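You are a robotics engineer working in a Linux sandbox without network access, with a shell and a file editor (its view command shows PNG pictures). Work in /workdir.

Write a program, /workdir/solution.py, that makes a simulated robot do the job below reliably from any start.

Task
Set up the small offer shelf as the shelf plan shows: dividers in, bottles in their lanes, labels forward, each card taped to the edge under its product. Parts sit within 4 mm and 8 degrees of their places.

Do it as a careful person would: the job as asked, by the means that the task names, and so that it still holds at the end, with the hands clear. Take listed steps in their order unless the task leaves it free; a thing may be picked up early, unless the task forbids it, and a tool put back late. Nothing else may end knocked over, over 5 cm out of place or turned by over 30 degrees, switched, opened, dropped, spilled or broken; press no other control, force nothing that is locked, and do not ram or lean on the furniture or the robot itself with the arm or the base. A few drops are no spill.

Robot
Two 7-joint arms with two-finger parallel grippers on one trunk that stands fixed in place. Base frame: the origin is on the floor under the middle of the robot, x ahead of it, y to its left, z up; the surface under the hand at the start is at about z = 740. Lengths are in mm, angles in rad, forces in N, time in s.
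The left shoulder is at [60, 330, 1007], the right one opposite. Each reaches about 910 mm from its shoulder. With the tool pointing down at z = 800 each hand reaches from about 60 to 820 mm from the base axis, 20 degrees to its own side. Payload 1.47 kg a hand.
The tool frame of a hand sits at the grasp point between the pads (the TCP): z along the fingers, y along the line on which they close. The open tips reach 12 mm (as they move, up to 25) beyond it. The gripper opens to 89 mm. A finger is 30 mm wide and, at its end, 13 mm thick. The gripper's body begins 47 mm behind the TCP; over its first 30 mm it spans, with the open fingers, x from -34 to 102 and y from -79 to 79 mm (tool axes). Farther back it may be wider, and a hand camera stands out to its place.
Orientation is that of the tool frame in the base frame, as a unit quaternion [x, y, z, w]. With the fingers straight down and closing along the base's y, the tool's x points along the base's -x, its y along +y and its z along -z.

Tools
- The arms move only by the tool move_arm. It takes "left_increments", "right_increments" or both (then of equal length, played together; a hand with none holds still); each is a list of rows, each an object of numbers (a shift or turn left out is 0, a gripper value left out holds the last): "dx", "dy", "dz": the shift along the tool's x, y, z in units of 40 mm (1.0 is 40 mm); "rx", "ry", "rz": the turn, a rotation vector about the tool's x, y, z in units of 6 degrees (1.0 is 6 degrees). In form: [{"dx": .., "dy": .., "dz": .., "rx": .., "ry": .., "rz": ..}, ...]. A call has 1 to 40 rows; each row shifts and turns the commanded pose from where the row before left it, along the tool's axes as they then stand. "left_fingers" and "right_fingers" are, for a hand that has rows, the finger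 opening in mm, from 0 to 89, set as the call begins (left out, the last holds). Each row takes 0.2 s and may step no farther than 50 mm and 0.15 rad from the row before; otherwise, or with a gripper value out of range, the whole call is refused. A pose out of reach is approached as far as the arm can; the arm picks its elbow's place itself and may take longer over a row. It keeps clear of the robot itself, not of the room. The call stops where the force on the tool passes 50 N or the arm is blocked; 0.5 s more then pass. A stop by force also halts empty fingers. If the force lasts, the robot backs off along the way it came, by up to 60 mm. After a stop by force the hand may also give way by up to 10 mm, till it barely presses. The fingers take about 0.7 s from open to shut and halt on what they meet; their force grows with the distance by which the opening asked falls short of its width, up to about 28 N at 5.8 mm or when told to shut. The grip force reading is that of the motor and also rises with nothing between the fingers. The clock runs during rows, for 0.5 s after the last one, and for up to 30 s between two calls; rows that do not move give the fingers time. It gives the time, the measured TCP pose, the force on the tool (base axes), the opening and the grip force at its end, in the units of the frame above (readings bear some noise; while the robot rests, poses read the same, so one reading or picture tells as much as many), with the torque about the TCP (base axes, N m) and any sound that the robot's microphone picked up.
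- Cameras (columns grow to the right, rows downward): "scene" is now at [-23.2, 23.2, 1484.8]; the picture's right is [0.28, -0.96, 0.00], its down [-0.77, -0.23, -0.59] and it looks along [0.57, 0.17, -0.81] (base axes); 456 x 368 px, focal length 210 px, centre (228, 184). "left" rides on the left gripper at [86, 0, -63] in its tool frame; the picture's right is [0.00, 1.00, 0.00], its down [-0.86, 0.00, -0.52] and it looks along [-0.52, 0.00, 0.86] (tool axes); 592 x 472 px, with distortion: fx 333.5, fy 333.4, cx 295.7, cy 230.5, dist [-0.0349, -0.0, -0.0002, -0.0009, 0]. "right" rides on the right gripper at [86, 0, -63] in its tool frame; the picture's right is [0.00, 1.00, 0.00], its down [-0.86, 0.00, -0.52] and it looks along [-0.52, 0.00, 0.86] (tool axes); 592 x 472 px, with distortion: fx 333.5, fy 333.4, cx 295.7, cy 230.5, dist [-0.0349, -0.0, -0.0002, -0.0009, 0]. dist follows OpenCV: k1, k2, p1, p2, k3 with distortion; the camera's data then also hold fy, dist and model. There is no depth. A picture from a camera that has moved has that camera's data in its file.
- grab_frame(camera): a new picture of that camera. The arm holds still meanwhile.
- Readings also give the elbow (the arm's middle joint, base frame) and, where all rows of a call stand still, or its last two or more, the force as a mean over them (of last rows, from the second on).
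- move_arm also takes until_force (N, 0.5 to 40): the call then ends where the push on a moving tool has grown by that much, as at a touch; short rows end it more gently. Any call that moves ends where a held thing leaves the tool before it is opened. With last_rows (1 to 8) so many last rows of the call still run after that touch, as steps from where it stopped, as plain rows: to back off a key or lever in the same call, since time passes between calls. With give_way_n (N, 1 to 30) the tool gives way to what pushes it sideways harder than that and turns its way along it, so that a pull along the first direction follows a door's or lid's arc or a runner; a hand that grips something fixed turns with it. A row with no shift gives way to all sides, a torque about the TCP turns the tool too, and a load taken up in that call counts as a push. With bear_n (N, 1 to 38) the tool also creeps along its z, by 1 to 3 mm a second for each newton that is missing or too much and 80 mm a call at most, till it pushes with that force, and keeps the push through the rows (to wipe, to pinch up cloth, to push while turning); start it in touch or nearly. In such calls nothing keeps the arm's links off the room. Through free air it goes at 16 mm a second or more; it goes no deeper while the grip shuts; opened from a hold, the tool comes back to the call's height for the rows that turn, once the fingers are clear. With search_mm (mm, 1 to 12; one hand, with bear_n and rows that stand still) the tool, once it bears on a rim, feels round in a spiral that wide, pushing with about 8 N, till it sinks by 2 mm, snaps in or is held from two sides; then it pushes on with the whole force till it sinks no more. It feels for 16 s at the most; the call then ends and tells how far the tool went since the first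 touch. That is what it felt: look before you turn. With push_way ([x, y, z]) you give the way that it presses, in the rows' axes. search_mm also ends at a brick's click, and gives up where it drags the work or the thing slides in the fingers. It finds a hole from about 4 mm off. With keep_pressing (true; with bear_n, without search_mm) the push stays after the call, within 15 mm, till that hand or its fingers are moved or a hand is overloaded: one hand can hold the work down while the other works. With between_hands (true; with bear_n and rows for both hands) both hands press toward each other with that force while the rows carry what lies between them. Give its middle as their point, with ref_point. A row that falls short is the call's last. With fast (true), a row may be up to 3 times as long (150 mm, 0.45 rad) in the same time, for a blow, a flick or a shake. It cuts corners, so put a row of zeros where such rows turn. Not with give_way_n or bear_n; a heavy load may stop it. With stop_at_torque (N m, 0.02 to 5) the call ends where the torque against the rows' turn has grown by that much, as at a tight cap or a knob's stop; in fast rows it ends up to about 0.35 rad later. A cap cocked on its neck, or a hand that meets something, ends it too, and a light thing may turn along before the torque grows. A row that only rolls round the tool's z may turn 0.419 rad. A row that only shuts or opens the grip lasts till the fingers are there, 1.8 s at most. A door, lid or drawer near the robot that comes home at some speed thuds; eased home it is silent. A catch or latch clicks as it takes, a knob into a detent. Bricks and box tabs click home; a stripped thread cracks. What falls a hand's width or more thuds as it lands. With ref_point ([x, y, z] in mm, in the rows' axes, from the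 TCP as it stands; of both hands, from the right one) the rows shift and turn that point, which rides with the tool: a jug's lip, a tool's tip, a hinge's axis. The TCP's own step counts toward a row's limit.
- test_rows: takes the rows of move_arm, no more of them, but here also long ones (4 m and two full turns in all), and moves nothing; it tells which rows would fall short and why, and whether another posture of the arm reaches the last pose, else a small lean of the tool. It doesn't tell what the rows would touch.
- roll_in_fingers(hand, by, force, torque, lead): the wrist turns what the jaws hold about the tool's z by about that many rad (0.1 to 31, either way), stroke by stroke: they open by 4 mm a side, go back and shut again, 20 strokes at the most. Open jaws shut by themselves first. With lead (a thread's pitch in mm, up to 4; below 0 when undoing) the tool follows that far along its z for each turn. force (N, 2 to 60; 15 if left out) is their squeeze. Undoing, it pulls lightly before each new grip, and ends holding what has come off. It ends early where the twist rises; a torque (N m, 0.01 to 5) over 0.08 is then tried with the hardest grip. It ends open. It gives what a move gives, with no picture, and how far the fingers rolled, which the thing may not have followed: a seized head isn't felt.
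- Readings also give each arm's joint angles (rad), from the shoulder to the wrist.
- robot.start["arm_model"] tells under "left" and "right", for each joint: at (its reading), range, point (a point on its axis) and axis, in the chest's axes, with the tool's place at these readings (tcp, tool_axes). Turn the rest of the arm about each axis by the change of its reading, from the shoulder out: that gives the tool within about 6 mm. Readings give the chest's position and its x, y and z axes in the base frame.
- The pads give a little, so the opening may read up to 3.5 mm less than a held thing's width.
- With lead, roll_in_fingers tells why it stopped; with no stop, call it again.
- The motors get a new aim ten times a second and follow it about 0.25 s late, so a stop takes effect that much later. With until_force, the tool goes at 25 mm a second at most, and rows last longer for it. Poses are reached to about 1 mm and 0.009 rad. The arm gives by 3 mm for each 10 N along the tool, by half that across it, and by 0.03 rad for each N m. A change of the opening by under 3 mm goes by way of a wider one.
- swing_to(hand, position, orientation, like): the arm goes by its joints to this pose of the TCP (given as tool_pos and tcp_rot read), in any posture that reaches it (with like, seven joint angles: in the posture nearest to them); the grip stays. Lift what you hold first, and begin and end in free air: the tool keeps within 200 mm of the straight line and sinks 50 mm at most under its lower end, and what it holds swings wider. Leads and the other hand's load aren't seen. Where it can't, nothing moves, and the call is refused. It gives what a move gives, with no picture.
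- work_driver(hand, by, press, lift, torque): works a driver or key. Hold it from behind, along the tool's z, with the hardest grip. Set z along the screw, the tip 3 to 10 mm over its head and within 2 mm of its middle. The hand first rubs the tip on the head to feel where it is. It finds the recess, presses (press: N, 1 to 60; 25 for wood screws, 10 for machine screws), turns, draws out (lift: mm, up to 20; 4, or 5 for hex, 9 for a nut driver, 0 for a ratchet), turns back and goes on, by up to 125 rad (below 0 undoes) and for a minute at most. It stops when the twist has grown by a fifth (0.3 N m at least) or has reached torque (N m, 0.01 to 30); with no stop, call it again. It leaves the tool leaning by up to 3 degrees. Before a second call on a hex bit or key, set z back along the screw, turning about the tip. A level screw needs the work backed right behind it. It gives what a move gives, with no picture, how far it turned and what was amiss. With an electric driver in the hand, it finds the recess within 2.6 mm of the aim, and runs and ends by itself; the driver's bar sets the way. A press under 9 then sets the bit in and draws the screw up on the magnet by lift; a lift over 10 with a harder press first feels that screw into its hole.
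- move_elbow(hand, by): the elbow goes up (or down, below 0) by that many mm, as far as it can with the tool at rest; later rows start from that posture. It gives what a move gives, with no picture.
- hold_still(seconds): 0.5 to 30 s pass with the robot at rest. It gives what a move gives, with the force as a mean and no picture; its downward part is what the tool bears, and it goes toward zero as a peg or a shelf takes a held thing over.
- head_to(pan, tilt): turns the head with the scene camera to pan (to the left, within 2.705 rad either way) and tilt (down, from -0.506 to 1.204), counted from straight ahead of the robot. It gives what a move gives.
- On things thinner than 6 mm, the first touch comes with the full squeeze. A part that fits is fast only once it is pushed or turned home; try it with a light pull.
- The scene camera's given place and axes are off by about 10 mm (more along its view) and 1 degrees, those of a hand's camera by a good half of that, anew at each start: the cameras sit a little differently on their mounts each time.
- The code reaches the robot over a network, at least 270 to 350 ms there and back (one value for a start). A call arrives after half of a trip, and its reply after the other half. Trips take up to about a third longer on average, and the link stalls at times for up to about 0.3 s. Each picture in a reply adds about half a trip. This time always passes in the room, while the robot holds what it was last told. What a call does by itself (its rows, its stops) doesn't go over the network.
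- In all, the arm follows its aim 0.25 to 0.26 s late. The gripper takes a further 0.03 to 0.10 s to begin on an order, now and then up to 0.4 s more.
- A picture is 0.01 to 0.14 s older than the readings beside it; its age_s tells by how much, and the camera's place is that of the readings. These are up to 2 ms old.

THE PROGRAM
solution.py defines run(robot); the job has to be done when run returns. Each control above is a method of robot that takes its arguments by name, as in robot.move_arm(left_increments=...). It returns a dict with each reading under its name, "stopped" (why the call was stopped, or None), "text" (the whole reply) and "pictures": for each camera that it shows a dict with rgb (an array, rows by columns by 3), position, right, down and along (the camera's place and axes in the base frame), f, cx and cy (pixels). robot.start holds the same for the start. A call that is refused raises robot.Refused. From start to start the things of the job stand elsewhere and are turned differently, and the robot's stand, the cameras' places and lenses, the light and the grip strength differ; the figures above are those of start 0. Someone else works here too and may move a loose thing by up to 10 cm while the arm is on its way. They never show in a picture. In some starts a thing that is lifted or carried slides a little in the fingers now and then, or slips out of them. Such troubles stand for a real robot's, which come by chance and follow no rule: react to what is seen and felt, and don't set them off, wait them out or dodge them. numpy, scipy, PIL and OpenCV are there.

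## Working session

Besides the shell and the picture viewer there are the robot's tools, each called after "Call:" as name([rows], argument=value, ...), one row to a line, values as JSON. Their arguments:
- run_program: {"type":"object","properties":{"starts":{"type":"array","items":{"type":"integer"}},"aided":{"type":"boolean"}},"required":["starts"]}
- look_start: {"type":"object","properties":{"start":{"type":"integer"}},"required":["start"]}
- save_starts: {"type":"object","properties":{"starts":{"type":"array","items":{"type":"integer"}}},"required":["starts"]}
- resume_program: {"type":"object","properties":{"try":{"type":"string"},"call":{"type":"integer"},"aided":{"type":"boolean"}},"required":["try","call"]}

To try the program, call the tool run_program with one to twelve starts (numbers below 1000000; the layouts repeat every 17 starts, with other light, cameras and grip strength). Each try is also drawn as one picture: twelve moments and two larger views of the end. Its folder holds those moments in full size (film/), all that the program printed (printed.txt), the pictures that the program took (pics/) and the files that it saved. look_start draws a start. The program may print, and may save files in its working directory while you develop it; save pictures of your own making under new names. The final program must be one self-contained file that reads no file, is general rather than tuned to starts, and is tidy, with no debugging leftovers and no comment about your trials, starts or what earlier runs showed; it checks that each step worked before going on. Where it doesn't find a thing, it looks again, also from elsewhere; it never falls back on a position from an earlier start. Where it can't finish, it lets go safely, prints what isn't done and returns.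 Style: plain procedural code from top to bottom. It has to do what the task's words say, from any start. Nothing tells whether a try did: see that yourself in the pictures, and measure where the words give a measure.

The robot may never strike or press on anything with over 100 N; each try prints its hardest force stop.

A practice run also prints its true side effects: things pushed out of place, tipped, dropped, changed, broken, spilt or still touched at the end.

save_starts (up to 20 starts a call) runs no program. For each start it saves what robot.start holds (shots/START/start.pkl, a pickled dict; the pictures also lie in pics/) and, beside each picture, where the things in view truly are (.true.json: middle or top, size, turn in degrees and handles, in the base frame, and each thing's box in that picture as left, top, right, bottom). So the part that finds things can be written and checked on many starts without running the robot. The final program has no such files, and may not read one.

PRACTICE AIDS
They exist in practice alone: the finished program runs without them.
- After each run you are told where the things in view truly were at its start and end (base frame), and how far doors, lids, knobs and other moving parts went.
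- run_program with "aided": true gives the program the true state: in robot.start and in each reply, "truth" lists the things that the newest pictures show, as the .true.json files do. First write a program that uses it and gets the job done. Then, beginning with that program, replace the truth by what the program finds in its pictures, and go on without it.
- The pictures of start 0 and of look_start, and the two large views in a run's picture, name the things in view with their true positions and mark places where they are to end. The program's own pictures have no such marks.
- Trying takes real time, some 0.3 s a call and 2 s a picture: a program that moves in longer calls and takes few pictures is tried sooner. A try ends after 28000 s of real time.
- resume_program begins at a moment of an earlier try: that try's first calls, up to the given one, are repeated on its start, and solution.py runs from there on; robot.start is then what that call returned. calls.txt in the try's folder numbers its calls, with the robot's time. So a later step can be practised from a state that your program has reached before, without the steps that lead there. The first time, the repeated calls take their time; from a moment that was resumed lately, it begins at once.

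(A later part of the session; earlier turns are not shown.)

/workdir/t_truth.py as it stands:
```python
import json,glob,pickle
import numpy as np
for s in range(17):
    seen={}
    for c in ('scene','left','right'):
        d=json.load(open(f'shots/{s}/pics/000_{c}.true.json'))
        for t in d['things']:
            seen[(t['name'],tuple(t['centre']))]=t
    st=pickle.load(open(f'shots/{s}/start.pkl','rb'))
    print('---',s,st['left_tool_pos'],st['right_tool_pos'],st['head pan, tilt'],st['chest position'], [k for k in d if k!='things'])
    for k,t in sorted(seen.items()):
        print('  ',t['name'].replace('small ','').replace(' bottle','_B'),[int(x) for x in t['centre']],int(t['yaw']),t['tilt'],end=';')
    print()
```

View /workdir/pics/a.png

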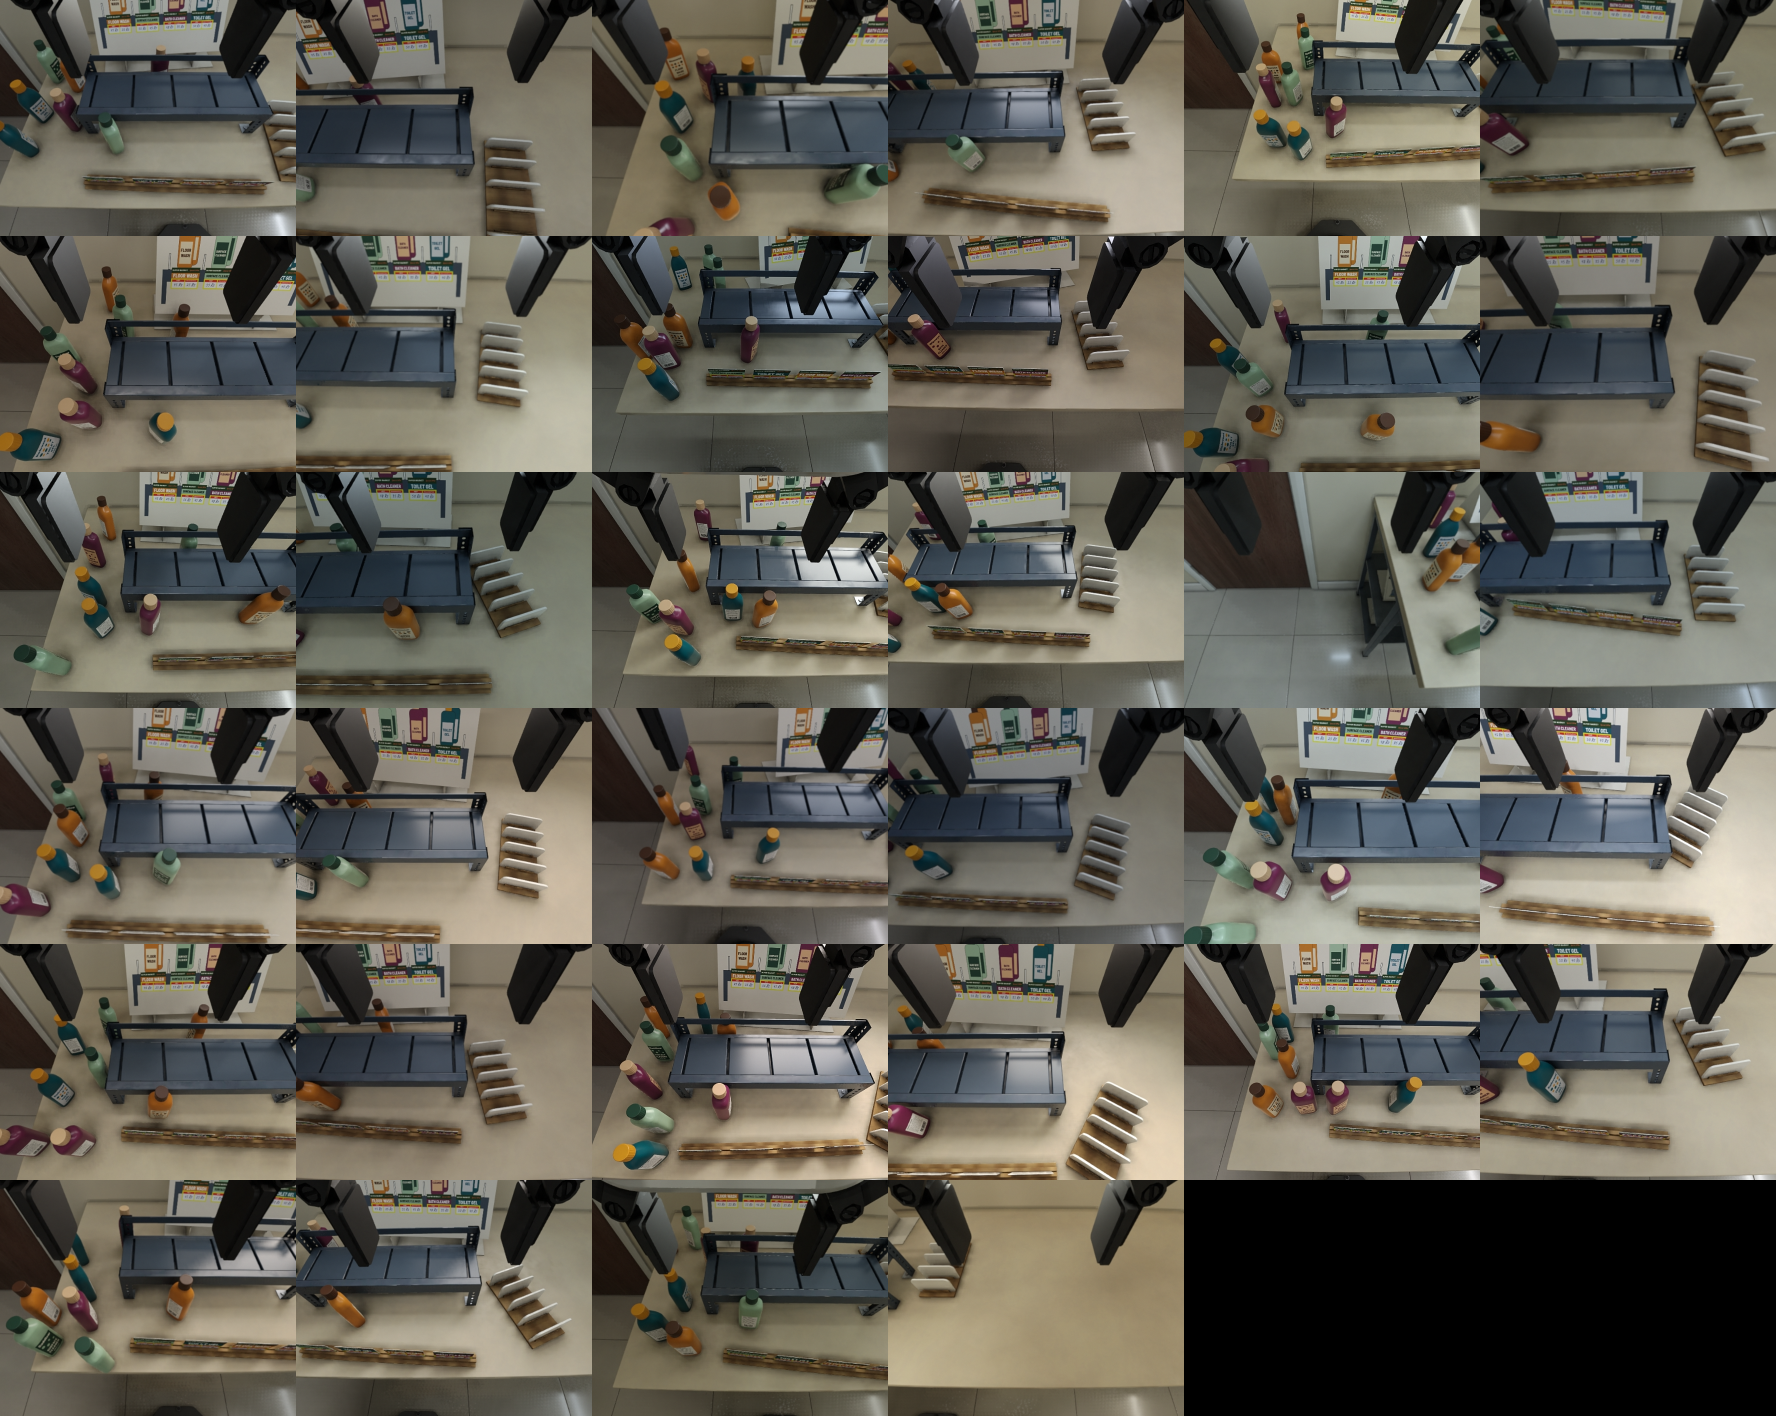

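```bash
cd /workdir && ls -la . dev runs shots/0 && wc -l dev/*.py && cat dev/base0.py dev/kin0.py dev/mot0.py dev/cam0.py
```

```text
.:
total 44
drwxr-xr-x  7 agent agent 4096 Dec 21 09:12 .
drwxr-xr-x 22 root  root  4096 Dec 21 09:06 ..
drwxr-xr-x  2 agent agent 4096 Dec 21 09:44 dev
drwxr-xr-x  2 agent agent 4096 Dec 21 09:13 pics
drwxr-xr-x 13 agent agent 4096 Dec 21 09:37 runs
drwxr-xr-x 19 agent agent 4096 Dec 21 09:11 shots
-rw-r--r--  1 agent agent 8893 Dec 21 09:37 solution.py
drwxr-xr-x  3 agent agent 4096 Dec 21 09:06 start0
-rw-r--r--  1 agent agent  631 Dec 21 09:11 t_truth.py

dev:
total 48
drwxr-xr-x 2 agent agent 4096 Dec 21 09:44 .
drwxr-xr-x 7 agent agent 4096 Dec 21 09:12 ..
-rw-r--r-- 1 agent agent 3269 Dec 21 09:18 base0.py
-rw-r--r-- 1 agent agent  344 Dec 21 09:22 cal0.npy
-rw-r--r-- 1 agent agent 1412 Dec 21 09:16 cam0.py
-rw-r--r-- 1 agent agent 1460 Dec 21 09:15 kin0.py
-rw-r--r-- 1 agent agent  692 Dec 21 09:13 mont.py
-rw-r--r-- 1 agent agent 2659 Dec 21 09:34 mot0.py
-rw-r--r-- 1 agent agent 1456 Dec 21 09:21 t1.py
-rw-r--r-- 1 agent agent 4071 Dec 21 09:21 t2.py
-rw-r--r-- 1 agent agent  621 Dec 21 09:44 t3.py
-rw-r--r-- 1 agent agent 1505 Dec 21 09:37 x1.py

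runs:
total 52
drwxr-xr-x 13 agent agent 4096 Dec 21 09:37 .
drwxr-xr-x  7 agent agent 4096 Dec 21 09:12 ..
drwxr-xr-x  3 agent agent 4096 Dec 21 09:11 002_start1
drwxr-xr-x  4 agent agent 4096 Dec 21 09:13 003_start0
drwxr-xr-x  4 agent agent 4096 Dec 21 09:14 004_start0
drwxr-xr-x  4 agent agent 4096 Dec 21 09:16 005_start0
drwxr-xr-x  4 agent agent 4096 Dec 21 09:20 006_start0
drwxr-xr-x  4 agent agent 4096 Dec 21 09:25 007_start0
drwxr-xr-x  4 agent agent 4096 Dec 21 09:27 008_start0
drwxr-xr-x  4 agent agent 4096 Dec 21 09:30 009_start0
drwxr-xr-x  4 agent agent 4096 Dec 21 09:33 010_start0
drwxr-xr-x  4 agent agent 4096 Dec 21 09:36 011_start0
drwxr-xr-x  4 agent agent 4096 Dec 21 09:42 012_start0

shots/0:
total 2148
drwxr-xr-x  3 agent agent    4096 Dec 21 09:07 .
drwxr-xr-x 19 agent agent    4096 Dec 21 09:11 ..
drwxr-xr-x  2 agent agent    4096 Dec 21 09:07 pics
-rw-r--r--  1 agent agent 2184916 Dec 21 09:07 start.pkl
   59 dev/base0.py
   28 dev/cam0.py
   32 dev/kin0.py
   14 dev/mont.py
   53 dev/mot0.py
   19 dev/t1.py
   66 dev/t2.py
   10 dev/t3.py
   35 dev/x1.py
  316 total
import numpy as np, cv2, pickle, os
from scipy.spatial.transform import Rotation as Rot
np.set_printoptions(precision=1, suppress=True, linewidth=160)
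S={}; CMD={}
def unit(v):
    v=np.asarray(v,float); return v/np.linalg.norm(v)
def frame(z,x):
    z=unit(z); x=np.asarray(x,float); x=unit(x-z*(x@z)); return np.column_stack([x,np.cross(z,x),z])
def note(r):
    S['r']=r
    if not CMD:
        for h in ('left','right'): CMD[h]=pose(h)
    return r
def pose(h):
    r=S['r']; return np.array(r[h+'_tool_pos'],float), Rot.from_quat(r[h+'_tcp_rot']).as_matrix()
def rows_to(p0,R0,p1,R1,step=40,turn=0.14,n=None):
    rv=Rot.from_matrix(R0.T@R1).as_rotvec()
    if n is None: n=max(1,int(np.ceil(max(np.linalg.norm(p1-p0)/step,np.linalg.norm(rv)/turn))))
    rows=[];R=R0
    for i in range(n):
        d=R.T@(p1-p0)/n/40; w=rv/n/np.radians(6)
        rows.append(dict(dx=d[0],dy=d[1],dz=d[2],rx=w[0],ry=w[1],rz=w[2]))
        R=R@Rot.from_rotvec(rv/n).as_matrix()
    return [{k:float(v) for k,v in r.items()} for r in rows]
def go(robot,h,p,R=None,fingers=None,step=40,n=None,quiet=False,rest=2,**kw):
    p0,R0=CMD[h]; R=R0 if R is None else R; p=np.array(p0 if p is None else p,float)
    rows=rows_to(p0,R0,p,R,step,n=n)+[{'dx':0.}]*rest
    while rows:
        a={h+'_increments':rows[:40]}; rows=rows[40:]
        if fingers is not None: a[h+'_fingers']=fingers
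        r=note(robot.move_arm(**a,**kw))
        if r['stopped']: break
    p1,R1=pose(h)
    CMD[h]=(p1,R1) if r['stopped'] or np.linalg.norm(p1-p)>15 else (p,R)
    if not quiet: print(h,'go',p,'err',p1-p,'rot',np.degrees(Rot.from_matrix(R1@R.T).as_rotvec()),'F',r[h+'_contact_force'],'w',r[h+'_width'],r[h+'_gripper_force'],r['stopped'],'t',r['clock'],[l for l in r['text'].split('\n') if l.split(':')[0] not in KNOWN])
    return r
KNOWN=['clock','chest position','chest axes','head pan, tilt']+[h+k for h in ('left','right') for k in ('_tool_pos','_tcp_rot','_contact_force','_torque','_width','_gripper_force','_joint angles','_elbow'," joints allow a turn about the tool's z of")]
def swing(robot,h,p,R,like=None):
    a={} if like is None else dict(like=[float(x) for x in like])
    try:
        r=note(robot.swing_to(hand=h,position=[float(x) for x in p],orientation=[float(x) for x in Rot.from_matrix(R).as_quat()],**a))
    except robot.Refused as e:
        print('refused',p,e); return None
    CMD[h]=(np.array(p,float),R)
    print(h,'swing',np.array(p),'err',pose(h)[0]-p,r[h+'_joint angles'],r['stopped'],'t',r['clock'])
    return r
CAM=np.array([86.,0,-63]); AL=unit([-0.5175,0,0.8557]); DN=unit([-0.8557,0,-0.5175])
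def cam_pose(c,target,down):
    z=unit(np.array(target,float)-c); d=np.array(down,float); d=unit(d-z*(d@z)); r=np.cross(d,z)
    R=np.column_stack([r,d,z])@np.column_stack([[0,1,0],DN,AL]).T
    return np.array(c,float)-R@CAM,R
def snap(robot,cam,name):
    r=robot.grab_frame(camera=cam); pic=r['pictures'][cam]
    r['state']={k:v for k,v in S['r'].items() if k!='pictures'}
    cv2.imwrite(name+'.png',pic['rgb'][:,:,::-1]); pickle.dump(r,open(name+'.pkl','wb'))
    return pic
def down(yaw,lean=0,side=0):
    R=Rot.from_euler('z',yaw,degrees=True).as_matrix()@frame([0,0,-1],[-1,0,0])
    return R@Rot.from_euler('yx',[lean,side],degrees=True).as_matrix()
def skew(a):
    return np.array([[0,-a[2],a[1]],[a[2],0,-a[0]],[-a[1],a[0],0]])
ARM={}
def load_arms(start):
    A=np.array(start['chest axes'],float).T; c=np.array(start['chest position'],float)
    for h in ('left','right'):
        m=start['arm_model'][h]
        ax=np.array([unit(A@a) for a in m['axis']])
        U,_,Vt=np.linalg.svd(A@np.array(m['tool_axes']).T)
        ARM[h]=dict(at=np.array(m['at']),rng=np.array(m['range']),pt=np.array(m['point'])@A.T+c,ax=ax,K=[skew(a) for a in ax],tcp=A@m['tcp']+c,R=U@Vt)
def fk(h,q):
    m=ARM[h]; R=np.eye(3); t=np.zeros(3); P=[];W=[]
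    for i in range(7):
        P.append(R@m['pt'][i]+t); W.append(R@m['ax'][i])
        a=q[i]-m['at'][i]; K=m['K'][i]
        Ri=np.eye(3)+np.sin(a)*K+(1-np.cos(a))*K@K
        t=t+R@(m['pt'][i]-Ri@m['pt'][i]); R=R@Ri
    return R@m['tcp']+t,R@m['R'],np.array(P),np.array(W)
def ik(h,p,R,q,it=60,margin=0.03):
    q=np.array(q,float); lo,hi=ARM[h]['rng'].T
    for _ in range(it):
        p0,R0,P,W=fk(h,q)
        e=np.r_[p-p0,200*cv2.Rodrigues(R@R0.T)[0].ravel()]
        if np.linalg.norm(e)<0.2: return q,True
        J=np.vstack([np.cross(W,p0-P).T,200*W.T])
        for k in range(2):
            d=J.T@np.linalg.solve(J@J.T+100*np.eye(6),e)
            bad=((q<=lo+margin+1e-6)&(d<0))|((q>=hi-margin-1e-6)&(d>0))
            if not bad.any(): break
            J[:,bad]=0
        d*=min(1,0.3/np.abs(d).max()); q=np.clip(q+d,lo+margin,hi-margin)
    return q,False
SIDE={'left':1,'right':-1}
def wrap(a): return (a+np.pi)%(2*np.pi)-np.pi
def rotv(v): return cv2.Rodrigues(np.asarray(v,float))[0]
def rotz(a): return rotv([0,0,a])
DOWN=np.diag([1.,-1,-1])
def bearing(h,p):
    d=p-ARM[h]['pt'][0]; return np.arctan2(d[1],d[0])
def split(h,p,R):
    z=R[:,2]; ax=np.cross([0,0,-1],z); s=np.linalg.norm(ax)
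    lean=ax/max(s,1e-9)*np.arctan2(s,-z[2]); x=rotv(-lean)@R[:,0]
    return lean,wrap(np.arctan2(x[1],x[0])-bearing(h,p))
def between(h,a,b,step=40,turn=0.13):
    (p0,R0),(p1,R1)=a,b; l0,r0=split(h,p0,R0); l1,r1=split(h,p1,R1)
    y0=r0+bearing(h,p0); y1=r1+bearing(h,p1)
    n=max(1,int(np.ceil(max(np.linalg.norm(p1-p0)/step,(np.linalg.norm(l1-l0)+abs(y1-y0))/turn))))
    return [(p0+(p1-p0)*t,rotv(l0+(l1-l0)*t)@rotz(y0+(y1-y0)*t)@DOWN) for t in np.arange(1,n+1)/n]
def posture(h,p,R):
    s=SIDE[h]; lean,roll=split(h,p,R)
    return ik(h,p,R,[-s*bearing(h,p-200*R[:,2]),0.2,0,1.6,0,1.3,s*roll],margin=0.1)
def joints(h): return np.array(S['r'][h+'_joint angles'])
def play(robot,h,poses,fingers=None,rest=2,**kw):
    p,R=CMD[h]; rows=[]; q=joints(h)
    for p1,R1 in poses:
        d=R.T@(p1-p)/40; w=cv2.Rodrigues(R.T@R1)[0].ravel()/np.radians(6); p,R=p1,R1
        rows.append(dict(zip(('dx','dy','dz','rx','ry','rz'),map(float,np.r_[d,w]))))
        q,ok=ik(h,p,R,q)
    rows+=[{'dx':0.}]*rest
    while rows:
        a={h+'_increments':rows[:40]}; rows=rows[40:]
        if fingers is not None: a[h+'_fingers']=fingers
        r=note(robot.move_arm(**a,**kw))
        if r['stopped']: break
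    p1,R1=pose(h)
    extra=[l for l in r['text'].split('\n') if l.split(':')[0] not in KNOWN and 'mean force' not in l]
    CMD[h]=(p1,R1) if r['stopped'] or extra else (p,R)
    print(h[0],p,'err',p1-p,'rot',np.degrees(Rot.from_matrix(R1@R.T).as_rotvec()),'F',r[h+'_contact_force'],'w',r[h+'_width'],r[h+'_gripper_force'],r['stopped'],'t',r['clock'],extra,'q',joints(h).round(2).tolist(),'dq %.2f'%np.abs(q-joints(h)).max())
    return r
def go(robot,h,p,R=None,step=40,**kw):
    R=CMD[h][1] if R is None else R; p=np.array(CMD[h][0] if p is None else p,float)
    return play(robot,h,between(h,CMD[h],(p,R),step),**kw)
def dn(yaw,lean=(0,0)):
    return rotv(np.radians([*lean,0]))@rotz(np.radians(yaw))@DOWN
def look(robot,h,name,c,t,d):
    p,R=cam_pose(np.array(c,float),t,d)
    go(robot,h,p,R,rest=3); return snap(robot,h,name)
def fine(robot,h,p,R=None,tol=0.7,**kw):
    p=np.array(p,float); r=go(robot,h,p,R,**kw)
    for i in range(4):
        e=p-pose(h)[0]
        if np.linalg.norm(e)<tol: break
        r=go(robot,h,CMD[h][0]+e*(1 if i==0 else .7))
    print('   fine',p,pose(h)[0]-p)
    return r
def axes_of(pic):
    return np.column_stack([pic['right'],pic['down'],pic['along']])
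def rays(pic,uv):
    uv=np.asarray(uv,float).reshape(-1,2)
    K=np.array([[pic['f'],0,pic['cx']],[0,pic.get('fy',pic['f']),pic['cy']],[0,0,1]])
    n=cv2.undistortPoints(uv[:,None],K,np.asarray(pic.get('dist',np.zeros(5)),float))[:,0]
    return np.column_stack([n,np.ones(len(n))])@axes_of(pic).T
def on_plane(pic,uv,p,n=(0,0,1)):
    if np.isscalar(p): p=np.array([0,0,p])
    d=rays(pic,uv); t=((np.array(p)-pic['position'])@np.array(n))/(d@np.array(n))
    return pic['position']+d*t[:,None]
def project(pic,P):
    c=(np.asarray(P,float)-pic['position'])@axes_of(pic)
    z=np.maximum(c[...,2],1e-3); x=c[...,0]/z; y=c[...,1]/z
    k1,k2,p1,p2,k3=pic.get('dist',np.zeros(5)); r2=np.minimum(x*x+y*y,3)
    g=1+k1*r2+k2*r2**2+k3*r2**3
    xd=x*g+2*p1*x*y+p2*(r2+2*x*x); yd=y*g+p1*(r2+2*y*y)+2*p2*x*y
    return np.stack([pic['f']*xd+pic['cx'],pic.get('fy',pic['f'])*yd+pic['cy']],-1)
def sample(pic,P,img=None):
    uv=project(pic,P).astype(np.float32)
    return cv2.remap(pic['rgb'] if img is None else img,uv[...,0],uv[...,1],cv2.INTER_LINEAR)
def tri(obs):
    A=np.zeros((3,3));b=np.zeros(3)
    for pic,uv in obs:
        d=unit(rays(pic,uv)[0]); M=np.eye(3)-np.outer(d,d); A+=M; b+=M@pic['position']
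    return np.linalg.solve(A,b)
def L(f):
    r=pickle.load(open(f,'rb')); return list(r['pictures'].values())[0]
```

```bash
cd /workdir && cat dev/t2.py dev/mont.py dev/t_truth.py dev/x1.py
```

```text
exec(open('dev/base0.py').read()); exec(open('dev/cam0.py').read())
from scipy.optimize import least_squares
from scipy.ndimage import gaussian_filter1d
import glob
np.set_printoptions(precision=2)
pics=[]
for f in sorted(glob.glob('runs/006_start0/[lr][0-5].pkl'))+['runs/005_start0/v%d.pkl'%i for i in (4,5,6)]+['runs/003_start0/v%d.pkl'%i for i in (0,1,3)]+['runs/004_start0/v%d.pkl'%i for i in (1,7)]:
    r=pickle.load(open(f,'rb')); h=list(r['pictures'])[0]; p=r['pictures'][h]; p['h']=h; p['name']=f
    p['g']=np.log(p['rgb'].astype(np.float32).mean(2)+10); pics.append(p)
def corrected(p,m):
    A=axes_of(p); A2=A@Rot.from_rotvec(m[3:6]/300).as_matrix(); q=dict(p)
    q.update(position=p['position']+A@m[:3],right=A2[:,0],down=A2[:,1],along=A2[:,2])
    if len(m)>6: q['f']=p['f']*(1+m[6]/300); q['fy']=p['fy']*(1+m[6]/300)
    return q
names=['x','y','yaw','z','pitch','half','seam','back','drop','railu','rail0','rail1','railt']
x0=np.r_[np.zeros(14),[476,137,0,846,108,3.7,20.3,144,36,142,45,62,2]]
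def segs(x,cam):
    d=dict(zip(names,x[14:])); out=[]
    for k in range(-2,3):
        for s in (-1,1):
            v=k*d['pitch']+s*d['half']; out.append(([28,v,0],[125,v,0],[0,s,0],'edge'))
    cu=cam[0]
    if cu>3: out.append(([0,-205,0],[0,205,0],[-1,0,0],'edge'))
    if cu<-3: out.append(([0,-205,-d['drop']],[0,205,-d['drop']],[0,0,-1],'edge'))
    out.append(([d['back'],-205,0],[d['back'],205,0],[1,0,0],'edge'))
    out.append(([d['seam'],-205,0],[d['seam'],205,0],[1,0,0],'line'))
    if cu<120:
        out.append(([d['railu'],-205,d['rail0']],[d['railu'],205,d['rail0']],[0,0,-1],'edge'))
        out.append(([d['railu']+d['railt'],-205,d['rail1']],[d['railu']+d['railt'],205,d['rail1']],[0,0,1],'edge'))
    return out
def model(x,p,q=None):
    d=dict(zip(names,x[14:])); R=Rot.from_euler('z',d['yaw']/300).as_matrix(); o=np.array([d['x'],d['y'],d['z']])
    cam=(p['position']-[476,137,846]); P=[];N=[];T=[];K=[];I=[]
    for i,(a,b,n,kind) in enumerate(segs(x,cam)):
        a=np.array(a);b=np.array(b); m=int(round(np.linalg.norm(b-a)/8)); t=np.linspace(0,1,m)[:,None]
        P.append(a+(b-a)*t); N+=[n]*m; T+=[unit(b-a)]*m; K+=[kind=='line']*m; I+=[i]*m
    return np.vstack(P)@R.T+o,np.array(N)@R.T,np.array(T)@R.T,np.array(K),np.array(I)
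def cor(x,p): return corrected(p,x[:7] if p['h']=='left' else x[7:14])
x=x0.copy()
for it,w in enumerate([8,6,4,3,2,2,2]):
    obs=[]
    for p in pics:
        q=cor(x,p); P,N,T,K,I=model(x,p); uv=project(q,P); t=project(q,P+T)-uv; t/=np.linalg.norm(t,axis=1)[:,None]
        n=np.c_[-t[:,1],t[:,0]]; n*=np.sign(((project(q,P+N)-uv)*n).sum(1))[:,None]
        s=np.arange(-w-2,w+2.01,.25); pr=0
        for k in (-3,-1.5,0,1.5,3):
            g=(uv[:,None]+s[None,:,None]*n[:,None]+k*t[:,None]).astype(np.float32)
            pr=pr+cv2.remap(p['g'],g[...,0],g[...,1],cv2.INTER_CUBIC)/5
        lin=np.exp(pr)
        e=np.where(K[:,None],gaussian_filter1d(lin,4,order=2,axis=1)*16,gaussian_filter1d(lin,3,order=1,axis=1)*4)[:,8:-8]/lin.mean(1)[:,None]; s=s[8:-8]
        j=e.argmax(1); ok=(j>0)&(j<len(s)-1)&(e.max(1)>np.where(K,.03,.08))&(uv[:,0]>8)&(uv[:,0]<584)&(uv[:,1]>8)&(uv[:,1]<464)
        ok&=~((uv[:,1]>305)&((uv[:,0]<175)|(uv[:,0]>415)))
        j=np.clip(j,1,len(s)-2); r=np.arange(len(j)); a,b,c=e[r,j-1],e[r,j],e[r,j+1]
        off=s[j]+.25*.5*(a-c)/np.minimum(a-2*b+c,-1e-9)
        obs.append((ok,uv+n*off[:,None],n))
    def res(x,split=False):
        out=[]
        for p,(ok,t,n) in zip(pics,obs):
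            out.append(((project(cor(x,p),model(x,p)[0])-t)*n).sum(1)[ok])
        return out if split else np.concatenate(out+[(x-x0)/20])
    x=least_squares(res,x,loss='cauchy',f_scale=max(.4,w/4),diff_step=None,max_nfev=15).x
    r=res(x); print(w,len(r),np.median(np.abs(r)),x[:7],x[7:14],dict(zip(names,x[14:].round(2).tolist())))
for p,r,o in zip(pics,res(x,True),obs):
    I=model(x,p)[4][o[0]]
    print(p['name'][5:],len(r),round(np.median(np.abs(r)),2),np.array([np.median(r[I==i]) if (I==i).sum()>3 else 0 for i in range(15)]).round(1))
np.save('dev/cal0.npy',x)
import sys,cv2,numpy as np
# mont.py out cols scale flip files...
out,cols,sc,flip=sys.argv[1],int(sys.argv[2]),float(sys.argv[3]),int(sys.argv[4])
ims=[]
for f in sys.argv[5:]:
    im=cv2.imread(f)
    if im is None: continue
    if flip and im.shape[1]==592: im=im[::-1,::-1].copy()
    im=np.clip(255*(im/255.)**0.75,0,255).astype(np.uint8)
    im=cv2.resize(im,(int(592*sc),int(472*sc)),interpolation=cv2.INTER_CUBIC if sc>=1 else cv2.INTER_AREA)
    cv2.putText(im,f.split('/')[-1][:-4],(3,14),0,0.5,(0,255,255),1)
    ims.append(im)
while len(ims)%cols: ims.append(ims[0]*0)
cv2.imwrite('/workdir/pics/'+out+'.png',np.vstack([np.hstack(ims[i:i+cols]) for i in range(0,len(ims),cols)]))
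def run(robot):
    note(robot.start); load_arms(robot.start)
    h='right'
    go(robot,'left',[330,400,1100],dn(90))
    # sideways touch of the gripper on the back rail (front face at x=618, z 885..903)
    for w,tz in ((0,960),):
        pass
    go(robot,h,[400,-100,1100],dn(90),fingers=0)
    # touch the shelf's front face (x=471, z 810..844) with the knuckle / body
    go(robot,h,[375,40,900],dn(90))
    go(robot,h,[375,40,772],step=20)
    snap(robot,'scene','s0')
    go(robot,h,[450,40,772],step=3,until_force=4)
    print('TOUCH closed',pose(h)[0])
    go(robot,h,[375,40,772])
    go(robot,h,[375,40,1000])
    go(robot,h,[400,-100,1100],dn(90),fingers=89)
    h='left'
    look(robot,'right','o',[400,-20,1030],[400,170,1000],[0,0,1])
    for k,(x,y,yaw) in enumerate([(431,301,-151),(501,426,168),(530,536,-27),(654,454,163)]):
        go(robot,h,[x,y,1000],dn(0),fingers=50)
        snap(robot,h,'b%d_a'%k)
        fine(robot,h,[x,y,896],step=20)
        go(robot,h,None,fingers=0,rest=5)
        snap(robot,h,'b%d_b'%k)
        z=CMD[h][0].copy()
        r=go(robot,h,z+[0,0,185],step=25,rest=4); print(r['left_mean force'])
        snap(robot,h,'b%d_c'%k)
        for a in (-90,-45,0,45,90,135):
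            go(robot,h,[400,190,1081],dn(a)); snap(robot,'right','b%d_%03d'%(k,a+90))
        go(robot,h,z+[0,0,185],dn(0))
        go(robot,h,z+[0,0,8],step=25)
        go(robot,h,z-[0,0,5],step=2,until_force=3)
        go(robot,h,None,fingers=50,rest=5)
        go(robot,h,z+[0,0,104])cat: dev/t_truth.py: No such file or directory
```

```bash
cd /workdir && cat t_truth.py && ls shots/0/pics && python3 dev/mont.py scenes 3 1 0 shots/{0,1,2,3,4,5}/pics/*scene.png && python3 - <<'E'
import pickle
s=pickle.load(open('shots/0/start.pkl','rb'))
print(s.keys())
print({k:v for k,v in s['pictures']['scene'].items() if k!='rgb'})
print({k:v for k,v in s['pictures']['left'].items() if k!='rgb'})
print(s['arm_model']['left'])
print(open('shots/0/pics/000_scene.true.json').read()[:3000])
E
```

```text
import json,glob,pickle
import numpy as np
for s in range(17):
    seen={}
    for c in ('scene','left','right'):
        d=json.load(open(f'shots/{s}/pics/000_{c}.true.json'))
        for t in d['things']:
            seen[(t['name'],tuple(t['centre']))]=t
    st=pickle.load(open(f'shots/{s}/start.pkl','rb'))
    print('---',s,st['left_tool_pos'],st['right_tool_pos'],st['head pan, tilt'],st['chest position'], [k for k in d if k!='things'])
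    for k,t in sorted(seen.items()):
        print('  ',t['name'].replace('small ','').replace(' bottle','_B'),[int(x) for x in t['centre']],int(t['yaw']),t['tilt'],end=';')
    print()
000_left.json
000_left.png
000_left.true.json
000_right.json
000_right.png
000_right.true.json
000_scene.json
000_scene.png
000_scene.true.json
dict_keys(['stopped', 'text', 'clock', 'left_tool_pos', 'left_tcp_rot', 'left_contact_force', 'left_torque', 'left_width', 'left_gripper_force', 'left_joint angles', 'left_elbow', 'right_tool_pos', 'right_tcp_rot', 'right_contact_force', 'right_torque', 'right_width', 'right_gripper_force', 'right_joint angles', 'right_elbow', 'chest position', 'chest axes', 'head pan, tilt', 'pictures', 'arm_model'])
{'position': array([ -23.2,   23.2, 1484.8]), 'right': array([ 0.2824, -0.9593,  0.    ]), 'down': array([-0.7749, -0.2281, -0.5894]), 'along': array([ 0.5654,  0.1665, -0.8078]), 'f': 210.1, 'cx': 228.0, 'cy': 184.0, 'age_s': 0.05}
{'position': array([ 248. ,  204.7, 1188.2]), 'right': array([-1.e-04,  1.e+00, -7.e-04]), 'down': array([8.557e-01, 4.000e-04, 5.174e-01]), 'along': array([ 5.174e-01, -5.000e-04, -8.557e-01]), 'f': 333.5, 'cx': 295.7, 'cy': 230.5, 'fy': 333.4, 'dist': array([-0.0349, -0.    , -0.0002, -0.0009,  0.    ]), 'model': 'radial', 'age_s': 0.039}
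{'at': [1.0383, -0.63984, -0.38973, 2.09631, -0.22951, 1.64672, -2.4391], 'range': [[-3.05433, 3.05433], [-2.02458, 2.05949], [-3.05433, 3.05433], [-0.05236, 3.15905], [-3.05433, 3.05433], [-1.65806, 3.10669], [-3.05433, 3.05433]], 'point': [[60.0, 330.0, 0.0], [60.0, 330.0, 0.0], [-28.8, 480.7, 235.0], [8.1, 457.3, 264.0], [275.9, 253.8, 365.1], [275.9, 253.8, 365.1], [333.8, 204.7, 268.1]], 'axis': [[0.0, 0.0, -1.0], [0.8615, 0.5078, 0.0], [0.3032, -0.5144, -0.8022], [0.6422, 0.7322, -0.2269], [-0.7611, 0.6442, -0.0754], [0.646, 0.7633, 0.0], [0.0004, -0.0003, 1.0]], 'slides': [False, False, False, False, False, False, False], 'tcp': [333.8, 204.8, 118.3], 'tool_axes': [[-1.0, -0.0002, 0.0004], [-0.0002, 1.0, 0.0003], [-0.0004, 0.0003, -1.0]]}
{"time_s": 0.0, "things": [{"name": "shelf divider", "centre": [344.0, -190.0, 775.0], "size": [5.0, 111.0, 55.0], "yaw": -5.0, "tilt": 0, "foot_top_z": [748.0, 803.0], "box": [295, 225, 330, 242]}, {"name": "shelf divider", "centre": [393.0, -194.0, 775.0], "size": [5.0, 111.0, 55.0], "yaw": -5.0, "tilt": 0, "foot_top_z": [748.0, 803.0], "box": [298, 213, 331, 230]}, {"name": "shelf divider", "centre": [443.0, -199.0, 775.0], "size": [5.0, 111.0, 55.0], "yaw": -5.0, "tilt": 0, "foot_top_z": [748.0, 803.0], "box": [300, 203, 333, 219]}, {"name": "shelf divider", "centre": [493.0, -203.0, 775.0], "size": [5.0, 111.0, 55.0], "yaw": -5.0, "tilt": 0, "foot_top_z": [748.0, 803.0], "box": [302, 193, 334, 209]}, {"name": "shelf divider", "centre": [543.0, -207.0, 775.0], "size": [5.0, 111.0, 55.0], "yaw": -5.0, "tilt": 0, "foot_top_z": [748.0, 803.0], "box": [304, 183, 335, 199]}, {"name": "small floor wash bottle", "centre": [776.0, 468.0, 816.0], "size": [54.0, 36.0, 153.0], "yaw": -133.0, "tilt": 0, "foot_top_z": [740.0, 893.0]}, {"name":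 "small floor wash bottle", "centre": [654.0, 454.0, 816.0], "size": [54.0, 36.0, 153.0], "yaw": 163.0, "tilt": 0, "foot_top_z": [740.0, 893.0]}, {"name": "small surface cleaner bottle", "centre": [698.0, 539.0, 816.0], "size": [54.0, 37.0, 153.0], "yaw": -15.0, "tilt": 0, "foot_top_z": [740.0, 893.0], "box": [163, 112, 176, 138]}, {"name": "small surface cleaner bottle", "centre": [431.0, 301.0, 816.0], "size": [54.0, 37.0, 153.0], "yaw": -151.0, "tilt": 0, "foot_top_z": [740.0, 893.0], "box": [188, 161, 201, 191]}, {"name": "small bath cleaner bottle", "centre": [664.0, 173.0, 816.0], "size": [54.0, 37.0, 153.0], "yaw": 113.0, "tilt": 0, "foot_top_z": [740.0, 893.0], "box": [233, 129, 246, 148]}, {"name": "small bath cleaner bottle", "centre": [501.0, 426.0, 816.0], "size": [54.0, 37.0, 153.0], "yaw": 168.0, "tilt": 0, "foot_top_z": [740.0, 893.0], "box": [166, 141, 180, 172]}, {"name": "small toilet gel bottle", "centre": [419.0, 544.0, 816.0], "size": [54.0, 36.0, 153.0], "yaw": 44.0, "tilt": 0, "foot_top_z": [740.0, 893.0], "box": [129, 149, 149, 179]}, {"name": "small toilet gel bottle", "centre": [530.0, 536.0, 816.0], "size": [54.0, 36.0, 153.0], "yaw": -27.0, "tilt": 0, "foot_top_z": [740.0, 893.0], "box": [146, 131, 164, 162]}, {"name": "floor wash card", "centre": [321.0, 88.0, 778.0], "size": [90.0, 64.0, 1.0], "yaw": -92.0, "tilt": 91, "foot_top_z": [746.0, 810.0], "box": [226, 210, 249, 223]}, {"name": "surface cleaner card", "centre": [328.0, 311.0, 778.0], "size": [90.0, 64.0, 1.0], "yaw": -92.0, "tilt": 91, "foot_top_z": [746.0, 810.0], "box": [171, 193, 194, 206]}, {"name": "bath cleaner card", "centre": [317.0, -24.0, 778.0], "size": [90.0, 64.0, 1.0], "yaw": -92.0, "tilt": 91, "foot_top_z": [746.0, 810.0], "box": [254, 219, 280, 232]}]}
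```

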